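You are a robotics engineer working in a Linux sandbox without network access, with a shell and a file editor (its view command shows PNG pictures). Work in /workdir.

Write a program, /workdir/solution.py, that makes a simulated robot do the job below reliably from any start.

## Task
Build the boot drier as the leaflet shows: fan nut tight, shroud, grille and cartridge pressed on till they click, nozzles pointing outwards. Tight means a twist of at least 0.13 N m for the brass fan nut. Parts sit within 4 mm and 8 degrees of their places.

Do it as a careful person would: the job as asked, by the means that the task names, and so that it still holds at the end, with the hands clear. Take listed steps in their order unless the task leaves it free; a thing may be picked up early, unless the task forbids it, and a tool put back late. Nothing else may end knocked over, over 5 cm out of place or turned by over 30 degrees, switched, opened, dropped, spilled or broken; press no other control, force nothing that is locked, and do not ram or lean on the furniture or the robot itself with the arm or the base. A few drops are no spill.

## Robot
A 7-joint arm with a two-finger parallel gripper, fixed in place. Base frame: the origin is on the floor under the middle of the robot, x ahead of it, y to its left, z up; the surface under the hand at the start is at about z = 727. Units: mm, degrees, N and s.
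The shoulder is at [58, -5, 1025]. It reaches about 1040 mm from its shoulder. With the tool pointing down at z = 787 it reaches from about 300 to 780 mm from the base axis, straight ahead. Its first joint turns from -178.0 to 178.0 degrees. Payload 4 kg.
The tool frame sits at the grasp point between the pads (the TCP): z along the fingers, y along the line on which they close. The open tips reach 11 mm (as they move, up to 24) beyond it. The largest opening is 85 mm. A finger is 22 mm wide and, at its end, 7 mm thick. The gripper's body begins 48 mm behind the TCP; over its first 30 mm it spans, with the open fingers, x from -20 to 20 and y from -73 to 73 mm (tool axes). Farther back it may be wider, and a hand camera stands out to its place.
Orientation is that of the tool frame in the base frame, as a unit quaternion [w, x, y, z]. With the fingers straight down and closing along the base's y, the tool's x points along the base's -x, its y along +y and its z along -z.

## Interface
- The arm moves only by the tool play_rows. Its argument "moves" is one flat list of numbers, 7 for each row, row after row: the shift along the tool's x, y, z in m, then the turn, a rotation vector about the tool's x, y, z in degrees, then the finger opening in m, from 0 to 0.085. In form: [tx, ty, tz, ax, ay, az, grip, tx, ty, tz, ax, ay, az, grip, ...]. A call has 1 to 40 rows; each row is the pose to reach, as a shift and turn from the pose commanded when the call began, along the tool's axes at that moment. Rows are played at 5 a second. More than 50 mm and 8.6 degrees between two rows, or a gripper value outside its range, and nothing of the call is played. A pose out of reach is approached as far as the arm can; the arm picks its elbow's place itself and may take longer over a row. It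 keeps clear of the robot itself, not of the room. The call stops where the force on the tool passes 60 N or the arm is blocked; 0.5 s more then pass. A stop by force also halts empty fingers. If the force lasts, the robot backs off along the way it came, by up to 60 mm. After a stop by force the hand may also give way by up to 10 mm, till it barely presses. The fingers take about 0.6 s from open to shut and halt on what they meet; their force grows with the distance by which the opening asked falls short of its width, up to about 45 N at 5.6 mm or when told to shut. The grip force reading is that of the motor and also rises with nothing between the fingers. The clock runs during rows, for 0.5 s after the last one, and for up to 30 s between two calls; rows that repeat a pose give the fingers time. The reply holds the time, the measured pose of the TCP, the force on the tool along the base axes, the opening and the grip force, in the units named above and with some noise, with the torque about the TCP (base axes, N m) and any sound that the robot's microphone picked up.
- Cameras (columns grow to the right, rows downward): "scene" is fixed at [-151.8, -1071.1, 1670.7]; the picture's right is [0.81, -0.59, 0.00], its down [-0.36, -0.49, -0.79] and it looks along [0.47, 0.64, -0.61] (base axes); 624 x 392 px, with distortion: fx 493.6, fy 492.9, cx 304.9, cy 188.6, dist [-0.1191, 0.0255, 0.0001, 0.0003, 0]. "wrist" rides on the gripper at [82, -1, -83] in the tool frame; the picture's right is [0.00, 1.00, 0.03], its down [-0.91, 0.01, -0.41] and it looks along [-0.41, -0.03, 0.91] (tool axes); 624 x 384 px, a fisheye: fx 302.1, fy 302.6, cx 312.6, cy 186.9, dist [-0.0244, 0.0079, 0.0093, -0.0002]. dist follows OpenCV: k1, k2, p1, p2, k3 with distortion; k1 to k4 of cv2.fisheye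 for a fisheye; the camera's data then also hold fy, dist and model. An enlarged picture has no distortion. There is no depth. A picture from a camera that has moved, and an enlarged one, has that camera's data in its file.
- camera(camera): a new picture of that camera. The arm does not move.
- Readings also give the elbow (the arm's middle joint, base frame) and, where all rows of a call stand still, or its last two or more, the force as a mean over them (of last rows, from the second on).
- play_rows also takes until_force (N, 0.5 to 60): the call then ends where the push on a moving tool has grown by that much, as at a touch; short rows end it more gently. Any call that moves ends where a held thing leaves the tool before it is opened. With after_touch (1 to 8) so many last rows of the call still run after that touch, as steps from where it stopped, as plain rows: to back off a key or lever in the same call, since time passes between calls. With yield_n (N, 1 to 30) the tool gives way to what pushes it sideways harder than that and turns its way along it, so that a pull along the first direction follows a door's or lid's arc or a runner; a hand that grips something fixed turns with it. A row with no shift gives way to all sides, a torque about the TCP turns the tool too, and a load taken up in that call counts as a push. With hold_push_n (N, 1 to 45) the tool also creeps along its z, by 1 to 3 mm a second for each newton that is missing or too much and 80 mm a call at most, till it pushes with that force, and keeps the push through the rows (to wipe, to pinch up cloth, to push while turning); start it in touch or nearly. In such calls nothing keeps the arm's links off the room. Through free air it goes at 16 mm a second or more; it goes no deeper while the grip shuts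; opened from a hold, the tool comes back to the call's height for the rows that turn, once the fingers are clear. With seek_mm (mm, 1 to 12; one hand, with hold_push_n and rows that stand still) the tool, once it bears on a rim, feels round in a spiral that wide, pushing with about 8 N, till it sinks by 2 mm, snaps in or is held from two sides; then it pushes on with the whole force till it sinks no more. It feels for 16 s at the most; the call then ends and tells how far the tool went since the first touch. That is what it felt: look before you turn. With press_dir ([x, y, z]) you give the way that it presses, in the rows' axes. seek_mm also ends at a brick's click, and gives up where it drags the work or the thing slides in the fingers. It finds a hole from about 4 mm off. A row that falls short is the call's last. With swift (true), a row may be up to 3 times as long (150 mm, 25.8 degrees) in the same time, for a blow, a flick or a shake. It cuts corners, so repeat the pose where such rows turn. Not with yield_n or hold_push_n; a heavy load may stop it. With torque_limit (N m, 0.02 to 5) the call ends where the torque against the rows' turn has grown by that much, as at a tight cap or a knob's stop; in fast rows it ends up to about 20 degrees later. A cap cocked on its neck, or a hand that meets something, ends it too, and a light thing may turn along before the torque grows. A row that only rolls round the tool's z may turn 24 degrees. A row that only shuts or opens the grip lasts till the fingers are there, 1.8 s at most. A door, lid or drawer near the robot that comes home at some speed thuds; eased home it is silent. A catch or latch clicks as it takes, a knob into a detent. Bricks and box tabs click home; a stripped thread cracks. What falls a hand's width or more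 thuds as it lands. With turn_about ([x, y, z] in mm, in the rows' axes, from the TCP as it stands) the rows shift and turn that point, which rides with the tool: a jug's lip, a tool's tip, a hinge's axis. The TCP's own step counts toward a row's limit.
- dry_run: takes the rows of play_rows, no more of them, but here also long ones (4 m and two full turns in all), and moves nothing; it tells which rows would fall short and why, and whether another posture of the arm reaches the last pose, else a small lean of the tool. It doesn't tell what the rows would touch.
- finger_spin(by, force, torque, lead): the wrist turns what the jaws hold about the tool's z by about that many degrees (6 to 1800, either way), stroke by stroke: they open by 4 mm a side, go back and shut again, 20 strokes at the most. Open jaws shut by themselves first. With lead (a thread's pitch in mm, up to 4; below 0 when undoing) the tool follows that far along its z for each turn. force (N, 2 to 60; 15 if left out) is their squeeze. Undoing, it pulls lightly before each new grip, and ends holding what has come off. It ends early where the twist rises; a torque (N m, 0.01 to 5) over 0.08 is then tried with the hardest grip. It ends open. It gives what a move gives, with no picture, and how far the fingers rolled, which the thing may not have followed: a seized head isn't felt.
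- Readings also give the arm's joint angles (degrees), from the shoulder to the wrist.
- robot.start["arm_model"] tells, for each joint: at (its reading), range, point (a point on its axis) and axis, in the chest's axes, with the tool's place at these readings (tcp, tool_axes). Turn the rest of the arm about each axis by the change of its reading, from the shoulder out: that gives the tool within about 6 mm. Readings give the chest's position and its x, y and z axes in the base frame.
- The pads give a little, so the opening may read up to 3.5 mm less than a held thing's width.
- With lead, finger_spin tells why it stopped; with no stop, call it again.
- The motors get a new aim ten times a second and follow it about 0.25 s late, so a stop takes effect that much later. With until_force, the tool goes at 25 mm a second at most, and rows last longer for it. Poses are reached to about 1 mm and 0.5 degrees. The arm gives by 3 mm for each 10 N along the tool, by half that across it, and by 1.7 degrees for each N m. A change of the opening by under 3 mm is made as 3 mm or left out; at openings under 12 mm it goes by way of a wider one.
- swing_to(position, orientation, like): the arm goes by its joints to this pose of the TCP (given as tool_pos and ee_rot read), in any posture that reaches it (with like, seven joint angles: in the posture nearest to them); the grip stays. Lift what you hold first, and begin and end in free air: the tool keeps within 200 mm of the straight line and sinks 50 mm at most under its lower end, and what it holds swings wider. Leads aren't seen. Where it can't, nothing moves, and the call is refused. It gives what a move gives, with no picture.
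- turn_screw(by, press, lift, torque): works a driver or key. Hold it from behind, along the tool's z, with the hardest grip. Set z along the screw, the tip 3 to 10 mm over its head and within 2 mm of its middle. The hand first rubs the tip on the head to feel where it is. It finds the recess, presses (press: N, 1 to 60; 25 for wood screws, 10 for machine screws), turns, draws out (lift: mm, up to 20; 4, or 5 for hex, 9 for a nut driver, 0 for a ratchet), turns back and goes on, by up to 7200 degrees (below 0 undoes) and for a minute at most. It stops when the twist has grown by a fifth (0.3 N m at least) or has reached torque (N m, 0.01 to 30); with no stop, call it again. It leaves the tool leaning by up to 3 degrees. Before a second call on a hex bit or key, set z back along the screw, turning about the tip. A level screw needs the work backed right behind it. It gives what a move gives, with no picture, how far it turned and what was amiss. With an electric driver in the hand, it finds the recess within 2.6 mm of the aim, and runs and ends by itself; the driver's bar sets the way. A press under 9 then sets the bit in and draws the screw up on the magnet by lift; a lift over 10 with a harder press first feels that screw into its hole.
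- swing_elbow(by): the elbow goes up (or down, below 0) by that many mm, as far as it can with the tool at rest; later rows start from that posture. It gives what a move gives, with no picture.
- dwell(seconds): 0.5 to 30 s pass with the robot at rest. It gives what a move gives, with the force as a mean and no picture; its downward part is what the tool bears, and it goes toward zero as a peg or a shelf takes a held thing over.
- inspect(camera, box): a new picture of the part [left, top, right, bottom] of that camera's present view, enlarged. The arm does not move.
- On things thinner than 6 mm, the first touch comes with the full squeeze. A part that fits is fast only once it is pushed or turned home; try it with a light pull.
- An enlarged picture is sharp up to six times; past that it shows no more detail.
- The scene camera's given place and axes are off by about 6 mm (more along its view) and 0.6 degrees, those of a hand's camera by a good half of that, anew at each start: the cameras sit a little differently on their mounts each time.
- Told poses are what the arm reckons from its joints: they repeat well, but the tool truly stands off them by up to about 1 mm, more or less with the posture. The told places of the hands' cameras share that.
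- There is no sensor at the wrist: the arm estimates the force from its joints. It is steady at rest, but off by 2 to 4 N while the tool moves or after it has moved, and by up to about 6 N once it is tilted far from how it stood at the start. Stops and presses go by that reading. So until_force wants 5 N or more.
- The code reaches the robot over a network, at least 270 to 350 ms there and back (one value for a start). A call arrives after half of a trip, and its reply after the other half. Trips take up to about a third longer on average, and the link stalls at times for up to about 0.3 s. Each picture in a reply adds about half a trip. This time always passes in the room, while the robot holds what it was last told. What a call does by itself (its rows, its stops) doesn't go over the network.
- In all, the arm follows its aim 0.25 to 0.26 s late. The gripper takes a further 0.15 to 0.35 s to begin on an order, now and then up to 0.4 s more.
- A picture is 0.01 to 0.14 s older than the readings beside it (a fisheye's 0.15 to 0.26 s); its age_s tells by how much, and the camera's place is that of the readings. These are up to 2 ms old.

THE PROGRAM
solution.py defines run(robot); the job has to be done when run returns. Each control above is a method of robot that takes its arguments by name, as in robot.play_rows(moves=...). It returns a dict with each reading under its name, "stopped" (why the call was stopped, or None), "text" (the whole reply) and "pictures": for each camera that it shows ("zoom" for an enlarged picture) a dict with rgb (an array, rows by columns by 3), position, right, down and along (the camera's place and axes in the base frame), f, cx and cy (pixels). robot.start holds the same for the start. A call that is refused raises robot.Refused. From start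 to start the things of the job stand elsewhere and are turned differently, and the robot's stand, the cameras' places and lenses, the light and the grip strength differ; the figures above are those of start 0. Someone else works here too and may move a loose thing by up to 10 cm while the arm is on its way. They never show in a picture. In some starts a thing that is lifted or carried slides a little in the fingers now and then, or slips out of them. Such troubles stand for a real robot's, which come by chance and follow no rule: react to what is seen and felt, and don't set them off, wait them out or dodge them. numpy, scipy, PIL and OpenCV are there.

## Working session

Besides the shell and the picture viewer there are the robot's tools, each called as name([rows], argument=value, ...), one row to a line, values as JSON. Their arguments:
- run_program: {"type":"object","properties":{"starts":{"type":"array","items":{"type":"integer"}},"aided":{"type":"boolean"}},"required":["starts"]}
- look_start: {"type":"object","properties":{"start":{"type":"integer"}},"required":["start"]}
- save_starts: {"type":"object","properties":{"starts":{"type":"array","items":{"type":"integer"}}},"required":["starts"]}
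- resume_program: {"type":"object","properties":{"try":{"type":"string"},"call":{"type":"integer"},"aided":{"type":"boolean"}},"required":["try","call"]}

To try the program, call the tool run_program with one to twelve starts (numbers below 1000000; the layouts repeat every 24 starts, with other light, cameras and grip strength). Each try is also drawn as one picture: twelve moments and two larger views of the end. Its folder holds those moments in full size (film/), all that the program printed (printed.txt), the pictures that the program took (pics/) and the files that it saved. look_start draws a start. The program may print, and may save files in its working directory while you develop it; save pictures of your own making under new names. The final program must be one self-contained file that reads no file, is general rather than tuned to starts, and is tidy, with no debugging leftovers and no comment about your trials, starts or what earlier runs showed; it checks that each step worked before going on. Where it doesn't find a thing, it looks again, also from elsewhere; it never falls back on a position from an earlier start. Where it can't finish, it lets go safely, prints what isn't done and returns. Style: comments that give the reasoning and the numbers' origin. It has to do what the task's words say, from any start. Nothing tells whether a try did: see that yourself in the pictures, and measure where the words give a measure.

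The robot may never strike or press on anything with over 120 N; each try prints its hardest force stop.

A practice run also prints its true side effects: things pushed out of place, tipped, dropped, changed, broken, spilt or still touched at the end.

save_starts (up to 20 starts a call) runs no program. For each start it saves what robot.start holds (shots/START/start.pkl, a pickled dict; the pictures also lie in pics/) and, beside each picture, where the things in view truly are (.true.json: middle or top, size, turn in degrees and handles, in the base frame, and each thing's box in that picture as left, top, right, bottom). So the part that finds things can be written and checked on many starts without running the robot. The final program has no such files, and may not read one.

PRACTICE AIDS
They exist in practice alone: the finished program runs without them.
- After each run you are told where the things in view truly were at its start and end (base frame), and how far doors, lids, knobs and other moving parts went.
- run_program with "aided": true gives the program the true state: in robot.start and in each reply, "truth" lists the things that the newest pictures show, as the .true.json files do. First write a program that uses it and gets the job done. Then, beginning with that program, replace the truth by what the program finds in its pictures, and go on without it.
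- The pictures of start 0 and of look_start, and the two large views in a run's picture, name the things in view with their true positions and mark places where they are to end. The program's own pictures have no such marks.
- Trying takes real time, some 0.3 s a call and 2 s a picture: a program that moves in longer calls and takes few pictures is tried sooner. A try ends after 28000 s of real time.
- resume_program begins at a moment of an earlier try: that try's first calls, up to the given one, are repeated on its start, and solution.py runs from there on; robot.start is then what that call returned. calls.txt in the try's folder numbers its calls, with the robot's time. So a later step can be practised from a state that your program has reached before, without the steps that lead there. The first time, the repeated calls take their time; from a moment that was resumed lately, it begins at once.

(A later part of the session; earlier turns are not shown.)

```bash
cd /workdir && cat src/e_arm.py
```

```text
# ---------------------------------------------------------------------------
# The arm and its camera.
# ---------------------------------------------------------------------------

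# From the arm's model: shoulder, link lengths and joint ranges. Its small sideways offsets are left out.
SHOULDER = np.array([60.0, 0.0, 1024.8])
UPPER_ARM, FOREARM, HAND_LENGTH = 420.8, 314.4, 309.5
JOINT_LOW = np.array([-175, -126, -175, 2, -175, -117, -175])
JOINT_HIGH = np.array([175, 126, 175, 145, 175, 117, 175])
SWIVELS = np.arange(-60, 61, 15)


def bends(about_z, about_y):
    """Rotation matrices for turns about z and then about the new y."""
    a, b = np.broadcast_arrays(np.radians(about_z), np.radians(about_y))
    ca, sa, cb, sb = np.cos(a), np.sin(a), np.cos(b), np.sin(b)
    return np.stack([ca * cb, -sa, ca * sb, sa * cb, ca, sa * sb, -sb, 0 * a, cb], -1).reshape(*a.shape, 3, 3)


def forward(joints):
    """The tool's pose and the elbow's place at these joint angles."""
    upper, lower, wrist, roll = bends([joints[0], -joints[2], -joints[4], 180 - joints[6]], [*joints[1::2], 0])
    elbow, axes = SHOULDER + UPPER_ARM * upper[:, 2], upper @ lower @ wrist @ roll
    return pose(axes, elbow + FOREARM * upper @ lower[:, 2] + HAND_LENGTH * axes[:, 2]), elbow


def postures(tool, margin=10):
    """Rows of joint angles that reach a pose with the elbow up, each joint that far inside its range."""
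    wrist = tool[:3, 3] - HAND_LENGTH * tool[:3, 2] - SHOULDER
    span = np.linalg.norm(wrist)
    if not 240 < span < UPPER_ARM + FOREARM - 1:
        return np.zeros((0, 7))
    along = (span ** 2 + UPPER_ARM ** 2 - FOREARM ** 2) / (2 * span)
    side, swivel = unit(np.cross(UP, wrist)), np.radians(SWIVELS)[:, None]
    elbow = unit(wrist) * along + np.sqrt(UPPER_ARM ** 2 - along ** 2) * (
        np.cos(swivel) * np.cross(unit(wrist), side) + np.sin(swivel) * side)
    ahead = np.where(elbow[:, :2] @ wrist[:2] < 0, -1, 1)
    q1, q2 = np.degrees([np.arctan2(ahead * elbow[:, 1], ahead * elbow[:, 0]), ahead * np.arccos(elbow[:, 2] / UPPER_ARM)])
    upper = bends(q1, q2)
    lower = np.einsum('nij,ni->nj', upper, unit(wrist - elbow))
    q3, q4 = np.degrees([-np.arctan2(lower[:, 1], lower[:, 0]), np.arccos(lower[:, 2])])
    m = (upper @ bends(-q3, q4)).transpose(0, 2, 1) @ tool[:3, :3] * (-1, -1, 1)
    rows = np.vstack([np.c_[q1, q2, q3, q4, np.degrees(np.c_[-np.arctan2(s * m[:, 1, 2], s * m[:, 0, 2]),
                                                             s * np.arccos(np.clip(m[:, 2, 2], -1, 1)),
                                                             -np.arctan2(s * m[:, 2, 1], -s * m[:, 2, 0])])]
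                      for s in (1, -1)])
    return rows[np.all((rows > JOINT_LOW + margin) & (rows < JOINT_HIGH - margin), 1)]


def awkwardness(joints):
    """A cost for an elbow turned aside or back towards the mast, joints near their ends and a straight wrist."""
    room = np.minimum(joints - JOINT_LOW, JOINT_HIGH - joints)
    return (np.abs(joints[..., 2]) / 60 + 2 * ramp(joints[..., 1], 0, -15) + np.sum(ramp(room, 35, 5) ** 2, -1)
            + 3 * ramp(np.abs(joints[..., 5]), 25, 5) ** 2)


def nearest_posture(tool, joints, margin=10):
    rows = postures(tool, margin)
    return rows[np.argmin(np.linalg.norm(rows - joints, axis=1))] if len(rows) else None


class Arm:
    def __init__(self, robot):
        self.robot, self.asked_opening, self.sounds = robot, 85.0, []
        self.read(robot.start)
        self.aim = self.pose
        self.lens = lens = robot.start['pictures']['wrist']
        self.mount = inverse(self.pose) @ pose(np.c_[lens['right'], lens['down'], lens['along']], lens['position'])
        self.mount_error, self.white = np.eye(4), np.ones(3)

    def read(self, reply):
        w, *xyz = reply['ee_rot']
        self.pose = pose(Rotation.from_quat([*xyz, w]).as_matrix(), reply['tool_pos'])
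        self.joints, self.opening = np.array(reply['joint angles'], float), reply['opening']
        self.torque, self.at_rest = np.array(reply['ft_torque'], float), False
        if reply.get('heard'):
            self.sounds.append(str(reply['heard']))
        return reply

    def heard_click(self):
        return any('snap' in sound or 'click' in sound for sound in self.sounds)

    def rest(self, seconds=0.5):
        """Lets the arm settle: a picture is up to 0.26 s older than the pose that comes with it."""
        if not self.at_rest:
            self.read(self.robot.dwell(seconds=seconds))
            self.at_rest = True

    def play(self, poses, **options):
        """Plays poses as rows, which count from the pose that was last commanded: the aim."""
        steps = [inverse(self.aim) @ T for T in poses]
        rows = [[*step[:3, 3] / 1000, *rotation_vector(step), self.asked_opening / 1000] for step in steps]
        reply = self.read(self.robot.play_rows(moves=np.round(rows, 6).ravel().tolist(), **options))
        if reply['stopped']:
            # The aim is left on the rows' line, as far along as the tool got.
            way = poses[-1][:3, 3] - self.aim[:3, 3]
            self.aim = blend(self.aim, poses[-1], np.clip((self.pose - self.aim)[:3, 3] @ way / (way @ way + 1e-9), 0, 1))
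        else:
            self.aim = poses[-1]
        return reply

    def line(self, goal, speed=100, **options):
        """Goes straight to a pose at so many mm a second (five rows)."""
        distance, angle = gap(self.aim, goal)
        count = int(np.clip(np.ceil(max(5 * distance / speed, angle / 6)), 1, 40))
        reply = self.play([blend(self.aim, goal, (i + 1) / count) for i in range(count)], **options)
        # In free air the tool is within about 1 mm of the aim. If not, the robot has shifted the aim by itself.
        if (reply['stopped'] or not options) and np.any(np.greater(gap(self.aim, self.pose), (1.8, 1))):
            self.aim = self.pose
        return reply

    def press(self, way, force, seconds=3, **options):
        """Pushes along a direction with a force, and then eases off, which also brings the aim back to the tool."""
        own_way = (way @ self.aim[:3, :3]).round(4).tolist()
        self.play([self.aim] * round(5 * seconds), hold_push_n=min(force, 45), press_dir=own_way, **options)
        if force > 45 and not self.heard_click():  # more than the robot holds by itself; the arm gives 0.7 mm for each N
            self.line(shift(*way * 0.7 * (force - 45)) @ self.aim, 5, until_force=force - 45)
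        self.play([self.aim] * 12, hold_push_n=1, press_dir=own_way)
        self.aim = self.pose

    def relax(self):
        """Brings the aim back to where the tool has been held up, so that it doesn't spring on when it lets go."""
        if gap(self.aim, self.pose)[0] > 1.2:
            self.play([self.pose])

    def spin(self, angle):
        """One stroke on the nut, with a light grip. Tells whether the twist rose."""
        reply = self.read(self.robot.finger_spin(by=angle, force=15, torque=0.2, lead=1))
        self.aim, self.asked_opening = self.pose, self.opening
        return bool(reply['stopped'])

    def jaws(self, opening):
        self.asked_opening = float(np.clip(opening, 0, 85))
        return self.play([self.aim])

    def swing(self, goal, joints):
        """Goes by the joints. A long swing is cut into pieces, so that the robot can't choose a way of its own."""
        start, count = self.joints, max(1, int(np.ceil(np.abs(joints - self.joints)[:6].max() / 50)))
        for step in range(1, count + 1):
            like = start + (joints - start) * step / count
            stop = goal if step == count else forward(like)[0]
            x, y, z, w = Rotation.from_matrix(stop[:3, :3]).as_quat().tolist()
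            reply = self.read(self.robot.swing_to(position=stop[:3, 3].tolist(), orientation=[w, x, y, z], like=like.tolist()))
            self.aim = self.pose if reply['stopped'] else stop
            if reply['stopped']:
                break
        return reply

    def picture(self, point, radius):
        """A view of a ball round a point. The fisheye is near enough equiangular for choosing the box."""
        self.rest()
        p = apply(inverse(self.pose @ self.mount @ self.mount_error), point)
        middle = unit(p[:2]) * np.radians(angle_between(p, UP)) * self.lens['f'] + (self.lens['cx'], self.lens['cy'])
        size = np.array(np.shape(self.lens['rgb'])[1::-1])
        half = np.clip(self.lens['f'] * np.arctan(radius / np.linalg.norm(p)), 40, size[1] / 2)
        middle = np.clip(middle, half, size - half)
        reply = self.robot.inspect(camera='wrist', box=np.r_[middle - half, middle + half].round().astype(int).tolist())
        return View(reply['pictures']['zoom'], self.mount_error, self.white, Thing(hand(round(self.opening)), self.pose))

    def looking(self, eye, point, heading):
        """The tool's pose that puts the camera at `eye` with the point 12 degrees over its axis, clear of the fingers."""
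        along = unit(np.subtract(point, eye))
        right = unit(np.cross(along, turn(z=heading)[:3, 0]))
        return pose(np.c_[right, np.cross(along, right), along], eye) @ turn(x=-12) @ inverse(self.mount)
```

```bash
cd /workdir && cat src/f_planning.py
```

```text
# ---------------------------------------------------------------------------
# Planning: where the hand has room, how it can hold a part, and its way there.
# A cost of 1 is a slight drawback, such as a hand that leans by 60 degrees.
# ---------------------------------------------------------------------------

HOVER = 55.0  # the hand goes straight over this last stretch; that is more than any part is sunk or overlapped
AMPLE = 25.0  # room beyond this is all the same
EASY, HOPELESS = 4.0, 16.0  # costs of a move
FOREARM_SHAPE = Shape([cylinder(100, -50, FOREARM + 50)], 15)

# Where the pads can hold a part: a frame midway between them whose y is the way they close, the width there,
# how far the tips may go past that point (most first; less lets the hand lean more), and a cost.
Grip = collections.namedtuple('Grip', 'frame width depths cost')


def grips(frame, width, depths, cost=0.0):
    """A grip, and the same with the hand the other way round."""
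    return [Grip(frame @ turn(z=yaw), width, depths, cost) for yaw in (0, 180)]


def by_ends(kind):
    return grips(shift(z=kind.height / 2) @ turn(x=90), kind.height, (6, 0), 1.5)


GRIPS = {
    BASE: [Grip(socket @ shift(z=66) @ turn(z=yaw), 38, (8, 4), 0) for socket in SOCKETS for yaw in (0, 90, 180, 270)],
    ROTOR: [Grip(shift(z=21), 18, (5, 2), 0), Grip(shift(z=9), 48, (5, 2, -1), 0.3)],
    NUT: [Grip(shift(z=6.5), 21.5, (4, 1, -2), 0), *by_ends(NUT)],
    SHROUD: [Grip(shift(z=54), 58, (12, 6), 0), Grip(shift(z=34), 58, (8, 3), 1), *grips(shift(0, 27.7, 60), 3, (6,), 3),
             *by_ends(SHROUD)],
    FILTER: [Grip(shift(z=17), 14, (4, 1, -2), 0), Grip(shift(z=5), 50.7, (3, 0), 1)],
    CARTRIDGE: [Grip(shift(z=24), 26, (10, 7, 4, 2), 0), *by_ends(CARTRIDGE)],
    GRILLE: [Grip(shift(z=13), 58, (5, 2, -1, -3), 0)],
    DISH: [*(Grip(shift(x, 0, 9), 58, (5.5, 3, 0, -3), abs(x) / 40) for x in (0, -24, 24)),
           *grips(shift(40.5, 0, 11) @ turn(z=90), 3, (5, 2), 1.5)],
    LONG: [Grip(shift(z=100), 32, (12, 8, 4), 0), Grip(shift(z=70), 32, (8, 4), 1), Grip(shift(z=34), 32, (8, 4), 2)],
    SHORT: [Grip(shift(z=56), 32, (12, 8, 4), 0), Grip(shift(z=34), 32, (8, 4), 1), *by_ends(SHORT)],
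    # With the camera over the snout, the snout hides the hole that the nozzle is to go in.
    NOZZLE: [*(Grip(place @ turn(z=yaw), 34, (14, 9, 4), cost + yaw / 120)
               for place, cost in ((shift(3, 0, 54.5), 0), (shift(28, 0, 72), 0.7)) for yaw in (0, 180)),
             *(grip for y in (-6, 6) for z in (27, 31, 34) for grip in grips(shift(0, y, z) @ turn(z=90), 32, (6, 2, -1), 0.5)),
             *(grip for z in (30, 48) for grip in grips(SNOUT @ shift(z=z) @ turn(z=90), 25, (9, 5), 2))],
}

# The hand at a grip: the part's pose, the tool's, the joints, the opening with which it comes or leaves
# empty, the pose from or to which it does so, and the pose over it with the part lifted.
Stance = collections.namedtuple('Stance', 'cost part tool joints opening aside above')
Plan = collections.namedtuple('Plan', 'cost part grip pick seat place')


@functools.lru_cache(None)
def holds(kind):
    """Each grip at each depth and lean at which the hand is clear of the part: its cost and the tool's pose on the part."""
    found = []
    for grip, lean in itertools.product(GRIPS[kind], np.arange(-180, 180, 7.5)):
        for depth in grip.depths:
            hold = grip.frame @ turn(y=180 + lean) @ shift(z=depth - finger_reach(grip.width))
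            skin = apply(inverse(hold), kind.shape.skin)
            # Some of the part's widest stretch must lie well within each pad.
            pads = (np.abs(skin[:, 0]) < 10) & (np.abs(skin[:, 2] - finger_reach(grip.width) + 20) < 18.5)
            if (all(np.any(pads & (np.abs(side * skin[:, 1] - grip.width / 2) < 0.7)) for side in (1, -1)) or grip.width < 6) \
                    and hand(round(grip.width + 5)).shape.distance(skin).min() > 1.5:
                found.append((grip.cost + (grip.depths[0] - depth) / 8, grip, hold))
    return found


def alike(kind, where):
    """The poses that the kind's symmetry makes the same. Those of a round part include the ones with y level."""
    if kind.folds == ROUND and abs(where[2, 2]) < 0.995:
        where = where @ turn(z=np.degrees(np.arctan2(where[2, 1], where[2, 0])))
    return [where @ turn(z=angle) for angle in np.arange(0, 360, 360 / (kind.folds or 24))]


def lean_of(tool):
    return angle_between(tool[..., :3, 2], -UP)


class Seat:
    """A place for a part: its poses on a thing, or on the part in another seat, and how deep it goes in or on."""

    def __init__(self, kind, under, offsets, depth=0.0):
        self.kind, self.under, self.depth, self.part = kind, under, depth, None
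        self.offsets = np.reshape([same for offset in offsets for same in alike(kind, offset)], (-1, 4, 4))

    @property
    def support(self):
        return self.under.part if isinstance(self.under, Seat) else self.under

    @property
    def goals(self):
        return self.support.pose @ self.offsets

    @property
    def upward(self):
        return self.support.pose[:3, 2]

    def nearest(self, where):
        return min(self.goals, key=lambda goal: sum(gap(goal, where)))

    def holds(self, where):
        """Whether a part is in this seat, with a margin to the task's 4 mm and 8 degrees. One that clicks may stand proud yet."""
        goal = self.nearest(where)
        x, y, z = (inverse(goal) @ where)[:3, 3]
        proud = self.depth - 1.5 if self.kind in CLICKING else 3.5
        return np.hypot(x, y) < 3.5 and -10 < z < proud and difference(self.kind, goal, where)[1] < 7


def leaflet(base):
    """The seats in the leaflet's order. Within a step the far sockets come first, so that nothing is reached over."""
    sockets = sorted(SOCKETS, key=lambda socket: -length((base.pose @ socket)[:2, 3]))
    longs = [Seat(LONG, base, [socket @ shift(z=SOCKET_TOP - SPIGOT)], SPIGOT) for socket in sockets]
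    shorts = [Seat(SHORT, seat, [shift(z=LONG.height - SPIGOT)], SPIGOT) for seat in longs if seat.offsets[0, 0, 3] < 0]
    nozzles = []
    for seat in longs:
        top = next((short for short in shorts if short.under is seat), seat)
        nozzles.append(Seat(NOZZLE, top, [shift(z=top.kind.height - SPIGOT) @ turn(z=0 if top is seat else 180)], SPIGOT))
    return [Seat(ROTOR, base, [SHAFT @ shift(z=59)], 37),
            Seat(NUT, base, [SHAFT @ shift(z=85 + THREAD)], 11 - THREAD),
            Seat(SHROUD, base, [SHAFT @ shift(z=DECK)], 7),
            Seat(FILTER, base, [SHAFT @ shift(z=DECK + 47.5)], 21),
            Seat(CARTRIDGE, base, [WELL @ shift(z=54)], 10),
            Seat(GRILLE, base, [SHAFT @ shift(z=DECK + SHROUD.height - 6)], 6),
            *(Seat(DISH, base, [socket @ shift(z=DECK)], SOCKET_TOP - DECK) for socket in sockets),
            *longs, *shorts, *nozzles]


def in_the_way(scene, kind, where, but=None):
    """The loose parts that a part would meet as it is lowered to a pose."""
    into = [inverse(shift(z=height) @ where) for height in (0, HOVER / 2, HOVER)]
    return [part for part in scene.parts if part is not but and not part.built_in
            and length(part.middle - where[:3, 3]) < 2 * kind.shape.radius + part.kind.shape.radius + HOVER
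            and min(kind.shape.distance(apply(T, part.skin)).min() for T in into) < 3]


class Obstacles:
    """All that the arm has to keep clear of, but for some things."""

    def __init__(self, scene, *but):
        points = np.vstack([thing.skin for thing in scene.things(*but)])
        self.scene, self.points, self.stances = scene, points[scene.height(points) > 1], {}

    def room(self, shape, where):
        """The least distance of a shape from the table, the mat and the known things."""
        p = apply(inverse(where), self.points)
        p = p[np.all((p > shape.bounds[0] - AMPLE) & (p < shape.bounds[1] + AMPLE), 1)]
        return min(shape.distance(p).min(initial=AMPLE), self.scene.height(apply(where, shape.corners)).min())

    def intrusion(self, shape, where):
        """A cost for coming near strangers. Their map errs on the safe side, so this forbids nothing."""
        return (max(AMPLE - self.scene.from_strangers(apply(where, shape.skin)).min(), 0) / 15) ** 2

    def crowding(self, shape, where, least):
        room = self.room(shape, where)
        return np.inf if room < least else 3 * ramp(room, least + 12, least) ** 2 + self.intrusion(shape, where)

    def forearm_crowding(self, joints):
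        tool, elbow = forward(joints)
        wrist = apply(tool, -HAND_LENGTH * UP)
        return self.crowding(FOREARM_SHAPE, shift(*elbow) @ turn(*aligning(UP, wrist - elbow)), 10)

    def stance(self, kind, where, hold, width, upward):
        """How the hand can stand at a hold on a part that comes or leaves along `upward`, or None."""
        def room_if_open(shape, T):
            return min(self.room(shape, T), shape.distance(apply(inverse(T) @ where, kind.shape.skin)).min())

        tool, shut = where @ hold, hand(round(width))
        if self.room(shut.tips, tool) < 1.5:
            return None
        # The fingers open only so far that they have as much room outside as inside.
        play = max(itertools.takewhile(lambda play: room_if_open(hand(min(round(width + 3.5 * play), 96)).tips, tool) > 1,
                                       (2, 3, 5, 8, 11)), default=0)
        if not play:
            return None
        opening, above, best = min(round(width + 2 * play), 85), shift(*upward * HOVER) @ tool, None
        cost = 3 / play + self.crowding(hand(opening).bulk, tool, 4)
        if cost == np.inf or any(self.room(shut.shape, blend(tool, above, share)) < 1.5 for share in (0.3, 0.6, 1)):
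            return None
        # Better not to lift what lies under something else, nor to do again what has failed.
        cost += 3 * (self.room(kind.shape, shift(*upward * 0.8 * HOVER) @ where) < -1)
        cost += 2 * sum(np.all(np.less(gap(tool, failure), (12, 20))) for failure in self.scene.failures)
        for way in (-tool[:3, 2], unit(upward - tool[:3, 1] * (upward @ tool[:3, 1]))):
            aside = shift(*way * HOVER) @ tool
            if best or any(room_if_open(hand(opening).shape, blend(tool, aside, share)) < 1.5 for share in (0.15, 0.3, 0.6, 1)):
                continue
            ends = postures(aside), postures(above)
            for joints in sorted(postures(tool), key=awkwardness) if all(map(len, ends)) else ():
                steps = np.array([joints, *(rows[np.argmin(length(rows - joints))] for rows in ends)])
                total = cost + awkwardness(steps).max()
                if np.abs(steps - joints).max() < 35 and (not best or total < best.cost):
                    total += self.forearm_crowding(joints)
                    if total < (best.cost if best else np.inf):
                        best = Stance(total, where, tool, joints, opening, aside, above)
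        return best

    @staticmethod
    def choices(poses, hold):
        """The poses of a part that suit a hold, each with the least that it can cost, the cheapest first."""
        tools = np.asarray(poses) @ hold
        costs = [awkwardness(postures(tool)).min(initial=np.inf) if lean < 82 else np.inf
                 for tool, lean in zip(tools, lean_of(tools))]
        return sorted(zip(costs + Obstacles.slant(tools), poses), key=lambda choice: choice[0])

    @staticmethod
    def slant(tools):
        """A cost for a hand that leans, and for one finger being lower than the other."""
        return (lean_of(tools) / 60) ** 2 + 4 * tools[..., 2, 1] ** 2

    def best_stance(self, kind, poses, hold, width, upward, bound=HOPELESS):
        """The cheapest stance at one of these poses of a part, if it costs less than the bound."""
        best = None
        for least, where in self.choices(poses, hold):
            if least + 0.3 >= bound:
                break
            key = where.tobytes(), hold.tobytes()
            if key not in self.stances:
                stance = self.stance(kind, where, hold, width, upward)
                self.stances[key] = stance and stance._replace(cost=stance.cost + self.slant(stance.tool))
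            if self.stances[key] and self.stances[key].cost < bound:
                best = self.stances[key]
                bound = best.cost
        return best

    def plan(self, part, seat, bound=HOPELESS):
        """The best way to bring a part to a seat with one grip, if it costs less than the bound."""
        ends, tries, best = (np.array(alike(part.kind, part.pose)), seat.goals), [], None
        for cost, grip, hold in holds(part.kind):
            slants = [np.where(lean_of(poses @ hold) < 82, self.slant(poses @ hold), np.inf).min(initial=np.inf) for poses in ends]
            tries.append((cost + sum(slants), cost, slants[1], grip, hold))
        for least, cost, slant, grip, hold in sorted(tries, key=lambda t: t[0]):
            if least + 0.6 >= bound:
                break
            pick = self.best_stance(part.kind, ends[0], hold, grip.width, UP, bound - cost - slant - 0.3)
            place = pick and self.best_stance(part.kind, ends[1], hold, grip.width, seat.upward, bound - cost - pick.cost)
            if place:
                best = Plan(cost + pick.cost + place.cost, part, grip, pick, seat, place)
                bound = best.cost - 0.2
        return best

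    def detour(self, part, rest, seat, bound=HOPELESS):
        """The first half of the best way to a seat with a new grip at a rest, with the cost of both halves."""
        best, rest = None, copy.copy(rest)
        for _ in range(12):
            first = self.plan(part, rest, bound - 0.6)
            if not first:
                break
            second = self.plan(Thing(part.kind, first.place.part), seat, bound - first.cost)
            if second:
                best = first._replace(cost=first.cost + second.cost)
                bound = best.cost - 2
            rest.offsets = rest.offsets[[sum(difference(part.kind, goal, first.place.part)) > 1 for goal in rest.goals]]
        return best

    def rests(self, part):
        """Two seats where a part can be set down meanwhile: one upright, one on its side."""
        scene, kind = self.scene, part.kind
        grid = np.array(list(itertools.product(range(-390, 391, 30), range(-120, 121, 30), [0])))
        points = apply(scene.mat.pose, grid)[:, :2]
        room = spatial.cKDTree(self.points[:, :2]).query(points)[0]
        # The arm has most choice at about 560 mm from its foot.
        merit = np.minimum(room, 110) - np.abs(length(points) - 560) / 6 - length(points - part.middle[:2]) / 20
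        spots = []
        for i in np.argsort(-merit):
            if room[i] > kind.shape.radius + 8 and len(spots) < 3 and all(length(grid[i] - spot) > 80 for spot in spots):
                spots.append(grid[i])
        seats = []
        for faces in ([np.eye(4)], [turn(x=90), turn(x=-90)] if kind is NOZZLE else [turn(y=90)]):
            offsets = [shift(*spot) @ turn(z=yaw) @ face @ shift(*-kind.shape.middle)
                       for spot in spots for face in faces for yaw in range(0, 360, 30 if kind.folds or seats else 360)]
            offsets = [shift(z=-apply(offset, kind.shape.corners)[:, 2].min()) @ offset for offset in offsets]
            seats.append(Seat(kind, scene.mat, offsets))
        if kind in PEGS:  # these stand firmly only in a rack
            holes = [hole @ turn(z=yaw) for hole in RACK_HOLES for yaw in range(0, 360 // kind.folds, 90)]
            seats[0] = Seat(kind, scene.mat, [h for h in holes if not in_the_way(scene, kind, scene.mat.pose @ h, part)], 18)
        return seats

    def leg_cost(self, start, end, shapes):
        """A cost for swinging from one posture to another with these (shape, pose in the tool frame) pairs."""
        distance, angle = gap(forward(start)[0], forward(end)[0])
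        run = max(distance + 2 * angle, 4 * np.abs(end - start)[:6].max(), 1)
        cost = 0.5 + run / 1000
        # A part may have been moved since it was seen, so the way should lead over the tallest, too;
        # but what is carried should not have far to fall.
        lofty = LONG.height + 10 if len(shapes) == 1 else SHROUD.height
        for share in spaced(0, 1, 15 / run):
            joints = start + (end - start) * share
            tool = forward(joints)[0]
            for shape, offset in shapes:
                room = self.room(shape, tool @ offset)
                low = ramp(apply(tool @ offset, shape.corners)[:, 2].min() - self.scene.level, lofty, lofty - 60)
                cost += 1000 * (room < 1) + 3 * ramp(room, AMPLE, 0) ** 3 + 0.2 * low + self.intrusion(shape, tool @ offset) / 3
            cost += min(self.forearm_crowding(joints), 1000)
        return cost

    def route(self, start, goal, shapes, refused):
        """Stops of (pose, joints) on a clear way from one such stop to another, or None. Refused legs are left out."""
        def aloft(tool, joints):
            for rise, inward in ((60, 0), (120, 0), (120, 60), (200, 40), (200, 130), (280, 90), (280, 220), (60, 120)):
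                stop = shift(*rise * UP - inward * unit(tool[:3, 3] * (1, 1, 0))) @ tool
                near = nearest_posture(stop, joints)
                if near is not None and near[1] > -10:
                    stops.append((stop, near))
                    yield (len(stops) - 1,)

        def guess(way):
            return sum(costs.get(leg, 0.5 + gap(stops[leg[0]][0], stops[leg[1]][0])[0] / 1000) for leg in way)

        stops = [start, goal]
        ways = [list(itertools.pairwise((0, *out, *back, 1)))
                for out, back in itertools.product([(), *aloft(*start)], [(), *aloft(*goal)])]
        costs = {(0, i): np.inf for i, (_, joints) in enumerate(stops) if any(np.allclose(joints, r, atol=3) for r in refused)}
        while guess(way := min(ways, key=guess)) < 1000:
            unknown = [leg for leg in way if leg not in costs]
            if not unknown:
                return [stops[end] for _, end in way]
            costs[unknown[0]] = self.leg_cost(*(stops[i][1] for i in unknown[0]), shapes)
        return None


def cheapest(scene, parts, planner, bound=HOPELESS):
    """The best of the plans that planner(obstacles, part, bound) makes for some parts."""
    best = None
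    for part in parts:
        best = planner(Obstacles(scene, part), part, best.cost if best else bound) or best
    return best


def clear_away(scene, parts):
    """A move that takes one of these parts to an open place."""
    def planner(obstacles, part, bound):
        upright, sideways = obstacles.rests(part)
        return obstacles.plan(part, upright, bound) or obstacles.plan(part, sideways, bound)

    return cheapest(scene, parts, planner)


def next_move(scene, seat):
    """The move that does most towards filling a seat, or None."""
    # What has fallen on the base goes first, whatever it is.
    strays = [part for part in scene.parts if not part.built_in and scene.on_base(part)]
    plan = clear_away(scene, [part for part in strays if part.kind is not seat.kind])
    if plan:
        return plan
    parts = [part for part in strays if part.kind is seat.kind] or scene.loose(seat.kind)
    plan = cheapest(scene, parts, lambda obstacles, part, bound: obstacles.plan(part, seat, bound))
    if plan and plan.cost < EASY:
        return plan
    plan = cheapest(scene, parts, lambda obstacles, part, bound: obstacles.detour(part, obstacles.rests(part)[0], seat, bound),
                    plan.cost if plan else HOPELESS) or plan
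    # Failing that, a part is upside down or hemmed in: it is moved to the open, or else a neighbour is.
    neighbours = [other for other in scene.parts if not other.built_in and other not in parts
                  and any(other.distance(part.skin).min() < 30 for part in parts)]
    return plan or clear_away(scene, parts) or clear_away(scene, neighbours)
```

```bash
cd /workdir && cat src/g_worker.py
```

```text
# ---------------------------------------------------------------------------
# Getting about and looking.
# ---------------------------------------------------------------------------

TABLE = 727.0  # about the table's height, as the robot's description gives it; the cameras find the true one


class Trouble(Exception):
    """A step did not go as planned."""


def bearing(point):
    return np.degrees(np.arctan2(point[1], point[0]))


def table_colour(views):
    """The table is grey and fills most of each picture, so the middle colour is the camera's cast."""
    pixels = np.vstack([view.image[::8, ::8].reshape(-1, 3) for view in views])
    pixels = pixels[(pixels.max(1) < 240) & (pixels.min(1) > 25)]
    return np.median(pixels / pixels.mean(1, keepdims=True), 0)


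class Scout:
    """Moves the arm clear of what is known, and keeps that knowledge up to date."""

    def __init__(self, robot):
        self.arm, self.scene = Arm(robot), None
        self.load, self.in_hand, self.width = None, np.eye(4), 0  # the part that is held, its pose in the tool frame, its width
        self.unsure = []  # points round which things may not be as they are believed to be

    def check(self, reply):
        """Makes sure that a move ran to its end and that the load is still there."""
        if self.load:
            self.load.pose = self.arm.pose @ self.in_hand
            if self.arm.opening < self.width / 2 - 3 or 'left the tool' in str(reply['stopped']):
                lost, self.load = self.load, None
                self.scene.parts.remove(lost)
                raise Trouble(f'the {lost.kind.name} has slipped out of the fingers')
        if reply['stopped']:
            raise Trouble(reply['stopped'])

    def travel(self, goal, joints):
        """Swings to a pose by a clear way. Tells whether there was one."""
        arm, refused, obstacles = self.arm, [], self.scene and Obstacles(self.scene, self.load)
        shapes = [(hand(round(arm.opening)).shape, np.eye(4))] + ([(self.load.kind.shape, self.in_hand)] if self.load else [])
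        if obstacles and any(obstacles.room(shape, arm.pose @ offset) < 1 for shape, offset in shapes):
            self.check(arm.line(shift(z=HOVER) @ arm.aim, until_force=15))
        if np.all(np.less(gap(arm.pose, goal), (10, 3))):
            self.check(arm.line(goal))
            return True
        while len(refused) < (4 if obstacles else 1):
            stops = obstacles.route((arm.pose, arm.joints), (goal, joints), shapes, refused) if obstacles else [(goal, joints)]
            try:
                for stop in stops or ():
                    refused.append(stop[1])
                    self.check(arm.swing(*stop))
                    refused.pop()
                return bool(stops)
            except arm.robot.Refused:
                pass
        return False

    def look(self, point, radius, eyes):
        """A list with one view of a ball, from the best of these (cost, eye, heading) that can be reached, or with none."""
        arm, choices = self.arm, []
        for cost, eye, heading in eyes:
            tool = arm.looking(eye, point, bearing(point) + heading)
            choices += [(cost + awkwardness(q) + np.abs(q - arm.joints).max() / 200, tool, q) for q in postures(tool)]
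        obstacles, tries = self.scene and Obstacles(self.scene), 4
        for _, tool, joints in sorted(choices, key=lambda c: c[0]):
            if tries and (not obstacles or obstacles.crowding(hand(85).shape, tool, 15) + obstacles.forearm_crowding(joints) < 1):
                if self.travel(tool, joints):
                    return [arm.picture(point, radius)]
                tries -= 1
        return []

    def look_down(self, point, height, radius):
        """A view from overhead, or from as near to that as the arm reaches."""
        return self.look(point, radius, [(abs(back) / 100, point + height * UP - back * unit(point * (1, 1, 0)), 0)
                                         for back in range(-40, 400, 40)])

    def look_around(self, point, radius, sides=((180, 10, 0), (110, 35, 0), (-110, 35, 0))):
        """Views from several sides. Each is a bearing (180 is the robot's side), a lean and the camera's heading."""
        views, near = [], (-40, -20, 0, 20, 40)
        for side, lean, heading in sides:
            views += self.look(point, radius, [
                ((abs(aside) + abs(roll)) / 30 + abs(steeper) / 10 + farther / 60,
                 apply(shift(*point) @ turn(z=bearing(point) + side + aside) @ turn(y=lean - steeper), (200 + radius + farther) * UP),
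                 heading + roll)
                for aside, roll, steeper, farther in itertools.product(near, near, (10, 0, -10, -20), (0, 100))])
        return views

    def scan(self, height):
        """Views from a grid over the mat and a hand's width round it; each place is in two to four of them."""
        return [view for i, x in enumerate((-480, -255, -30, 195, 420)) for y in (-150, 50, 250)[::(-1) ** i]
                for view in self.look_down(apply(self.scene.mat.pose, (x, y, 0)), height, 235)]

    def find_workplace(self):
        """Finds the base and the mat from high up: first straight ahead, then more to the sides, then nearer."""
        views = []
        for places in ([(630, -200), (630, 20), (630, 240)], [(500, 450), (760, 0), (500, -450)], [(450, -150), (450, 150)]):
            views += [view for x, y in places for view in self.look_down(np.array([x, y, TABLE]), 550, 330)]
            self.arm.white = table_colour(views)
            for view in views:
                view.white, view.colours = self.arm.white, {}
            base = find_base(views, TABLE + MAT_HEIGHT)
            mat = base and find_mat(views, base)
            if mat:
                return mat, base
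        raise Trouble('the base and its mat were not found')

    def survey(self):
        arm = self.arm
        scene = self.scene = Scene(*self.find_workplace())
        views = self.scan(480)
        scene.map_strangers(views)
        sides = (100, 35, 0), (180, 15, 120), (180, 40, 0), (180, 15, -120), (-100, 35, 0)
        close = self.look_around(apply(scene.base.pose, 65 * UP), 140, sides)
        arm.mount_error, scene.base.score = calibrate(scene.base, close, arm.mount_error)
        for view in views:
            view.frame = view.told @ arm.mount_error
        scene.mat.pose, scene.mat.score = fit(MAT, scene.mat.pose, views, [scene.base], (15, 10, 6, 3, 2), LEVEL)
        if scene.base.score < SURE or scene.mat.score < LIKELY:
            arm.mount_error = np.eye(4)
            raise Trouble('the views of the base and its mat do not agree')
        scene.update(views, scene.in_the_open)
        scene.map_strangers(views)
        self.search(PARTS, (400,))
        scene.map_strangers(views)

    def study(self, point, radius=110):
        self.scene.update(self.look_around(point, radius), self.scene.in_the_open)

    def search(self, kinds, heights):
        """Looks closer at doubtful finds. While a part of these kinds is missing, scans the table again from each height."""
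        scene, studied = self.scene, []
        for height in (*heights, None):
            for _ in range(8):
                hints = [hint for hint in scene.hints if scene.missing(hint.kind)]
                leads = [lead for lead in scene.doubtful() + hints if lead.kind in kinds
                         and all(length(lead.middle - point) > 50 for point in studied)]
                if leads:
                    studied.append(max(leads, key=lambda lead: lead.score).middle)
                    self.study(studied[-1])
            scene.hints = []
            if not height or not any(map(scene.missing, kinds)):
                break
            scene.update(self.scan(height), scene.in_the_open)

    def measure_base(self):
        """Measures the base from three sides, and gives these views. If it is not where it was, finds it from high up."""
        scene = self.scene
        for _ in range(3):
            top = max(apply(inverse(scene.base.pose), thing.skin)[:, 2].max()
                      for thing in (scene.base, *filter(scene.on_base, scene.parts)))
            views = self.look_around(apply(scene.base.pose, (DECK + top) / 2 * UP), 130 + top / 3)
            where, _ = fit(BASE, scene.base.pose, views, scene.parts, (12, 8, 4), doubt(10, 4))
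            where, score = fit(BASE, where, views, scene.parts, (3, 2, 1.5), doubt(3, 2), BASE.marks)
            DBG('base', None, None, score, (inverse(scene.base.pose) @ where)[:3, 3], rotation_vector(inverse(scene.base.pose) @ where))
            if score > SURE - 0.1:
                scene.move(scene.base, where)
                return views
            scene.move(scene.base, self.find_workplace()[1].pose)
        raise Trouble('the base could not be measured')
```

```bash
cd /workdir && cat src/h_job.py
```

```text
# ---------------------------------------------------------------------------
# Taking and putting.
# ---------------------------------------------------------------------------

SEEN = 0.3  # the score above which a close view confirms a thing that is expected there


class Handler(Scout):
    def __init__(self, robot):
        super().__init__(robot)
        self.stance = None  # the one that the hand is down at, and has to back out of
        self.puts = 0  # tries to put the load down since it was taken

    def reach(self, goal, stance):
        joints = nearest_posture(goal, stance.joints)
        if joints is None or not self.travel(goal, joints):
            self.scene.failures += [stance.tool] * 2
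            raise Trouble('there is no clear way for the arm')

    def come_down(self, stance, thing, point):
        """Brings the open hand to a stance, corrected by a last look at the thing round a point. Gives the correction."""
        arm, scene = self.arm, self.scene
        arm.jaws(stance.opening)
        self.reach(stance.aside, stance)
        view = arm.picture(point, min(thing.kind.shape.radius, 50) + 30)
        # One view tells little of the height, and a thing that is pushed about keeps its own.
        trust = doubt((4, 4, 0.05), (0.02, 0.02, 0.5) if thing is scene.base else (0.5, 0.5, 5))
        where, score = fit(thing.kind, thing.pose, [view], scene.things(thing), (6, 3, 2), trust, thing.kind.marks)
        change = where @ inverse(thing.pose)
        DBG('pick', view, [Thing(thing.kind, where)], score, apply(change, point) - point, gap(thing.pose, where)[1])
        if score < SEEN or length(apply(change, point) - point) > 5:
            thing.score = min(thing.score, LIKELY)
            raise Trouble(f'the {thing.kind.name} is not where it was seen')
        scene.move(thing, where)
        self.stance = stance
        self.check(arm.line(change @ blend(stance.tool, stance.aside, 0.95)))
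        self.check(arm.line(change @ stance.tool, 25, until_force=10))
        return change

    def back_out(self):
        """Leaves the stance: with a load upwards, without one as the open hand came."""
        arm, stance, self.stance = self.arm, self.stance, None
        if stance:
            arm.relax()
            if not self.load:
                arm.jaws(stance.opening)
            way = (stance.above if self.load else stance.aside)[:3, 3] - stance.tool[:3, 3]
            done = (arm.pose - stance.tool)[:3, 3] @ way / HOVER ** 2
            # A part that sticks must not lift the base with it.
            firm = 10 if self.load and self.scene.on_base(self.load) else 30
            reply = arm.line(shift(*way * max(1 - done, 0)) @ arm.aim, 25, until_force=firm)
            if self.load and 'force' in str(reply['stopped']):
                self.stance = stance
                self.let_go()
            self.check(reply)

    def grasp(self, plan):
        arm, part = self.arm, plan.part
        frame = plan.pick.part @ plan.grip.frame
        frame = self.come_down(plan.pick, part, frame[:3, 3]) @ frame
        arm.jaws(0)
        # The pads give, so the opening reads up to 3.5 mm short.
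        if not -4.5 < arm.opening - plan.grip.width < 4:
            raise Trouble(f'the fingers did not get the {part.kind.name}')
        # Closing, the pads centre the part and square it to themselves.
        frame = inverse(arm.pose) @ frame
        frame = shift(y=-frame[1, 3]) @ turn_about(frame[:3, 3], aligning(frame[:3, 1], (0, 1, 0))) @ frame
        self.load, self.in_hand, self.width, self.puts = part, frame @ inverse(plan.grip.frame), plan.grip.width, 0

    def let_go(self):
        self.load.pose, self.load = self.arm.pose @ self.in_hand, None
        self.back_out()

    def measure_load(self, view):
        """Corrects the load's pose in the hand. It can have slid only in the plane of the pads."""
        kind, tool = self.load.kind, self.arm.pose

        def fitted(where, spread):
            where, score = fit(kind, where, [view], (), (5, 3, 1.5, 1), doubt((spread, 1, spread), (0.5, spread, 0.5), tool[:3, :3]))
            return Thing(kind, where, score)

        best = fitted(tool @ self.in_hand, 1)
        first = best.score
        if best.score < SURE + 0.1:
            starts = [tool @ shift(x, 0, z) @ turn_about((0, 0, finger_reach(self.width) - 8), (0, angle, 0)) @ self.in_hand
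                      for x, z, angle in itertools.product(range(-12, 13, 4), range(-12, 13, 4), range(-24, 25, 6))]
            starts.sort(key=lambda where: -Match(kind, where, [view], (), 5).score(blur=1.5))
            other = max((fitted(where, 3) for where in starts[:5]), key=lambda thing: thing.score)
            best = other if other.score > best.score + 0.1 else best
        DBG('held', None, None, first, best.score, (inverse(tool) @ best.pose)[:3, 3] - self.in_hand[:3, 3], rotation_vector(inverse(tool) @ best.pose @ inverse(self.in_hand)))
        if best.score < SEEN:
            raise Trouble(f'the {kind.name} is not in the fingers as it should be')
        self.load.pose, self.in_hand = best.pose, inverse(tool) @ best.pose

    def take_aim(self, seat, goal):
        """Measures the load and the seat in one picture, so that the errors of arm and camera cancel. Gives the goal."""
        arm, scene, support = self.arm, self.scene, seat.support
        view = arm.picture((apply(goal, seat.depth * UP) + self.load.middle) / 2, 85)
        self.measure_load(view)
        others = scene.things(support)
        if seat.depth and len(view.contour(support.kind.marks, support.pose, others)[0]) > 25:
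            where, score = fit(support.kind, support.pose, [view], others, (5, 3, 1.5, 1), standing(support), support.kind.marks)
            DBG('seat', view, [self.load, Thing(support.kind, where)], score, apply(where @ inverse(support.pose) @ goal, seat.depth * UP) - apply(goal, seat.depth * UP), rotation_vector(where @ inverse(support.pose)))
            if score < SEEN:
                self.puts += 1
                raise Trouble(f'the {support.kind.name} is not where it was seen')
            scene.move(support, where)
        return seat.nearest(goal)

    def put(self, seat, stance):
        """Puts the load in a seat, unless it proves to have slid so far that the stance does not suit it any more."""
        arm, scene, part = self.arm, self.scene, self.load

        def tool_at(height):
            return shift(*seat.upward * height) @ goal @ inverse(self.in_hand)

        def short():
            self.check({'stopped': None})
            DBG('off', None, None, (inverse(goal) @ part.pose)[:3, 3], arm.sounds)
            return (part.pose - goal)[:3, 3] @ seat.upward

        self.puts += 1
        self.reach(stance.above, stance)
        goal = self.take_aim(seat, stance.part)
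        if np.any(np.greater(gap(tool_at(0), stance.tool), (6, 5))):
            self.puts -= 0.5
            return
        self.stance = stance
        self.check(arm.line(tool_at(HOVER - 3)))
        self.check(arm.line(tool_at(seat.depth + 5), 25, until_force=10))
        goal = self.take_aim(seat, goal)
        self.check(arm.line(tool_at(seat.depth + 3)))
        arm.sounds = []
        arm.line(tool_at(-4), 12, until_force=8)
        if seat.depth and short() > max(seat.depth - 2.5, 2.5):  # it bears on the rim
            arm.press(-seat.upward, 10, 1, seek_mm=3)
        if short() > max(seat.depth - 2.5, 3):
            raise Trouble(f'the {part.kind.name} did not go in')
        clicks = seat.depth and part.kind in CLICKING
        if (clicks and not arm.heard_click()) or short() > 2.5:
            arm.press(-seat.upward, 45 if clicks else 15)
        home, part.clicked = short() < 2.5, clicks and arm.heard_click()
        self.let_go()
        view = arm.picture(apply(goal, part.kind.shape.middle), 85)
        part.pose = goal
        part.pose, score = fit(part.kind, goal, [view], scene.things(part), (5, 3, 1.5), standing(part))
        DBG('done', view, [part], score, (inverse(goal) @ part.pose)[:3, 3], rotation_vector(inverse(goal) @ part.pose))
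        if not (part.clicked or home and score > LIKELY):
            self.unsure.append(part.middle)


def standing(thing):
    """What is known of a thing that stands on another: its height and, but for the play of a spigot, its tilt."""
    return doubt((3, 3, 0.05), (1.5, 1.5, 2) if thing.kind in PEGS else (0.02, 0.02, 0.5))


# ---------------------------------------------------------------------------
# The job.
# ---------------------------------------------------------------------------

NUT_REACH = 700.0  # from the shoulder: up to here the hand can stand straight over the nut, with the elbow still bent
STROKE = 120  # a turn of the wrist that keeps the camera off the leaflet and the last joint off its ends
TIGHT = 0.17  # N m: the task's 0.13 and the noise of two readings


class Fitter(Handler):
    def __init__(self, robot):
        super().__init__(robot)
        self.seats, self.home = [], (self.arm.pose, self.arm.joints)

    def persist(self, step, tries=10):
        """Does a step, and after trouble does it again once the hand is out and the place has been looked at."""
        for _ in range(tries):
            try:
                self.back_out()
                return step()
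            except (Trouble, self.arm.robot.Refused) as trouble:
                print(f'Trouble: {trouble}')
                if self.scene:
                    self.scene.failures += [self.stance.tool] if self.stance else []
                    self.unsure.append(apply(self.arm.pose, (0, 0, 20 if self.stance else 45)))
        raise Trouble('too many tries')

    def review(self):
        """Looks at the places where something has gone wrong."""
        scene = self.scene
        while self.unsure:
            point = np.r_[self.unsure[0][:2], scene.level + (DECK + 30 if scene.over_base(self.unsure[0]) else 20)]
            self.arm.jaws(85)
            if scene.base.distance(point) < 30:
                self.inspect()
            self.study(point, 170)
            self.unsure = [other for other in self.unsure if length((other - point)[:2]) > 40]

    def inspect(self):
        """Measures the base and makes sure that what was built in is still there."""
        scene, views = self.scene, self.measure_base()
        for seat in self.seats:
            part = seat.part
            if part and len(Match(part.kind, part.pose, views, scene.things(part), 2).points) > 80:
                where, score = fit(part.kind, part.pose, views, scene.things(part), (6, 3, 2), standing(part))
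                DBG('built', None, None, part.kind.name, score, (inverse(part.pose) @ where)[:3, 3], gap(part.pose, where)[1])
                if score > LIKELY and part.kind in PEGS:
                    part.pose = where
                elif score < 0.2:
                    part.built_in, part.score, seat.part = False, LIKELY, None
                    self.unsure.append(part.middle)

    def set_down(self, *seats):
        """Puts the load in the first of these seats that its grip allows, or else at a rest."""
        obstacles = Obstacles(self.scene, self.load)
        for seat in (*seats, *obstacles.rests(self.load)):
            stance = obstacles.best_stance(seat.kind, seat.goals, inverse(self.in_hand), self.width, seat.upward)
            if stance and self.puts < 4:
                return self.put(seat, stance)
        self.set_down_by_touch(obstacles.rests(self.load)[1].goals[0][:3, 3])

    def set_down_by_touch(self, spot):
        """Lowers the load over a free spot until it touches, however it may hang in the fingers."""
        arm, part = self.arm, self.load
        tool = shift(*spot + 25 * UP) @ turn(z=bearing(spot) + 180) @ turn(y=180)
        above = shift(z=LONG.height + 10) @ tool
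        if not self.travel(above, min(postures(above), key=awkwardness)):
            raise Trouble('there is no clear way for the arm')
        arm.line(tool, 25, until_force=6)
        self.load = None
        self.scene.parts.remove(part)
        self.unsure.append(spot)
        arm.jaws(85)
        self.check(arm.line(above))

    def carry(self, plan):
        DBG('plan', None, None, plan.part.kind.name, plan.cost, plan.grip.width, lean_of(plan.pick.tool), lean_of(plan.place.tool), plan.pick.opening, plan.place.opening, plan.seat.support.kind.name)
        self.grasp(plan)
        self.back_out()
        self.put(plan.seat, plan.place)

    def draw_base_near(self):
        """Slides the base towards the robot, by as little as lets the hand turn the nut."""
        arm, scene, base = self.arm, self.scene, self.scene.base
        for _ in range(8):
            if self.load:
                self.set_down()
                continue
            self.review()
            way = (SHOULDER - (base.pose @ SHAFT)[:3, 3]) * (1, 1, 0)
            excess = length(way) - NUT_REACH
            if excess < 0:
                return
            way = unit(way) * max(min(excess + 12, 45), excess + 3)
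            obstacles, upward = Obstacles(scene, base), base.pose[:3, 2]
            goals = [shift(*step - upward * (step @ upward)) @ base.pose
                     for step in (way + aside * np.cross(UP, way) for aside in (0, 0.4, -0.4))]
            goal = max(goals, key=lambda goal: min(BASE.shape.distance(apply(inverse(goal), obstacles.points)).min(), 3))
            plan = clear_away(scene, in_the_way(scene, BASE, goal))
            if plan:
                self.carry(plan)
                continue
            plan = obstacles.plan(base, Seat(BASE, scene.mat, [inverse(scene.mat.pose) @ goal]))
            if not plan:
                break
            DBG('pull', None, None, way, plan.cost)
            self.come_down(plan.pick, base, (base.pose @ plan.grip.frame)[:3, 3])
            arm.jaws(0)
            start = arm.pose
            arm.line(plan.place.tool @ inverse(plan.pick.tool) @ arm.aim, 12, until_force=30)
            scene.move(base, arm.pose @ inverse(start) @ base.pose)
            self.stance = plan.place
            self.unsure.append(base.middle)
            self.back_out()
        raise Trouble('the base is out of reach')

    def twist(self):
        """Tries the nut with the hardest grip. The arm's estimate holds steady at rest, so what it loses on opening was the twist."""
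        arm, opening = self.arm, self.arm.asked_opening
        arm.jaws(0)
        arm.play([arm.aim @ turn(z=angle) for angle in (0.6, 1.2, 1.8, 2.4)])
        arm.rest(1)
        loaded = arm.torque
        arm.jaws(opening)
        arm.rest(1)
        DBG('twist', None, None, (arm.torque - loaded) @ arm.pose[:3, 2])
        return (arm.torque - loaded) @ arm.pose[:3, 2]

    def screw_on(self, seat, nut):
        """Turns the nut, stroke by stroke over the arc that has the most room, until it bears the twist."""
        arm, scene, obstacles = self.arm, self.scene, Obstacles(self.scene, nut)
        # The tips stay 3.5 mm over the rotor's hub, and the nut comes down between the pads.
        hold, width = shift(z=3.5 - THREAD + finger_reach(21.5)) @ turn(y=180), GRIPS[NUT][0].width
        stances = [obstacles.stance(NUT, goal, hold, width, seat.upward) for goal in seat.goals[::-1]]
        arcs = [(stances * 2)[i:i + len(stances) * STROKE // 360 + 1] for i in range(len(stances))]
        arcs = [arc for arc in arcs if all(arc) and np.ptp([stance.joints[6] for stance in arc]) < STROKE + 20]
        if not arcs:
            raise Trouble('the hand has no room to turn the nut')
        stance = min(arcs, key=lambda arc: sum(stance.cost for stance in arc))[0]
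        start = self.come_down(stance, scene.base, nut.middle) @ stance.tool
        arm.sounds = []
        for _ in range(round(1.5 * THREAD * 360 / STROKE)):
            if arm.spin(STROKE) and any(self.twist() > TIGHT for _ in range(3)):
                break
            self.check(arm.line(start))
        else:
            raise Trouble('the fan nut does not come tight')
        DBG('tight', None, None, _, arm.sounds)
        self.back_out()
        nut.pose = shift(*-THREAD * seat.upward) @ seat.goals[0]

    def press_home(self, seat, part):
        """Pushes on a part's top with the finger tips, harder than a grip on its sides can."""
        arm, opening, obstacles = self.arm, CLICKING[part.kind], Obstacles(self.scene, part)
        for lean in (0, 8, 16, 24):
            # A leaning tip touches with its corner, so that is brought over the middle.
            hold = shift(z=part.kind.height + seat.depth + 3) @ turn(y=180 + lean) @ shift(min(lean, 10), 0, -finger_reach(opening))
            stance = obstacles.best_stance(part.kind, seat.goals, hold, opening, seat.upward)
            if stance:
                break
        else:
            raise Trouble(f'the hand has no room to press the {part.kind.name}')
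        tool = self.come_down(stance._replace(opening=opening), self.scene.base, part.middle) @ stance.tool
        arm.sounds = []
        arm.line(shift(*-(seat.depth + 8) * seat.upward) @ tool, 12, until_force=8)
        arm.press(-seat.upward, 53)
        short = (arm.pose - tool)[:3, 3] @ seat.upward + seat.depth + 3
        DBG('pressed', None, None, short, arm.sounds)
        self.back_out()
        if not arm.heard_click() and abs(short) > 2:
            raise Trouble(f'the {part.kind.name} does not click home')

    def fill_seat(self):
        """Fills the first empty seat, by as many moves as it takes to turn or free a part for it."""
        scene = self.scene
        for _ in range(8):
            if not self.load:
                self.review()
            seat = self.empty_seats()[0]
            if self.load:
                self.set_down(*[seat] * (seat.kind is self.load.kind and self.puts < 2))
                continue
            part = next((part for part in scene.loose(seat.kind) if seat.holds(part.pose)), None)
            if part:
                if part.kind is NUT:
                    self.screw_on(seat, part)
                elif part.kind in CLICKING and not part.clicked:
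                    self.press_home(seat, part)
                    part.pose = seat.nearest(part.pose)
                seat.part, part.built_in = part, True
                return
            plan = next_move(scene, seat)
            if not plan:
                for part in scene.loose(seat.kind):
                    part.score = min(part.score, LIKELY)
                self.arm.jaws(85)
                self.search([seat.kind], (np.random.uniform(380, 520),))
                plan = next_move(scene, seat)
            if not plan:
                raise Trouble(f'no {seat.kind.name} was found that the hand can take')
            self.carry(plan)
        raise Trouble('the moves lead nowhere')

    def empty_seats(self):
        return [seat for seat in self.seats if not seat.part]

    def build(self):
        self.persist(self.survey, 3)
        self.unsure = []
        self.seats = leaflet(self.scene.base)
        self.persist(self.draw_base_near)
        for _ in range(2 * len(self.seats)):
            self.persist(self.fill_seat)
            if not self.empty_seats():
                self.arm.jaws(85)
                self.persist(self.inspect, 2)
            if not self.empty_seats():
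                break

    def withdraw(self):
        for _ in range(6):
            if self.load:
                self.set_down()
        self.travel(*self.home)


def run(robot):
    fitter = Fitter(robot)
    for stage in (fitter.build, lambda: fitter.persist(fitter.withdraw, 5)):
        try:
            stage()
        except Trouble as trouble:
            print(f'Giving up: {trouble}')
    left = [seat.kind.name for seat in fitter.empty_seats()] if fitter.seats else ['everything']
    print(f'Not fitted: {", ".join(left)}.' if left else 'The boot drier is built.')
```

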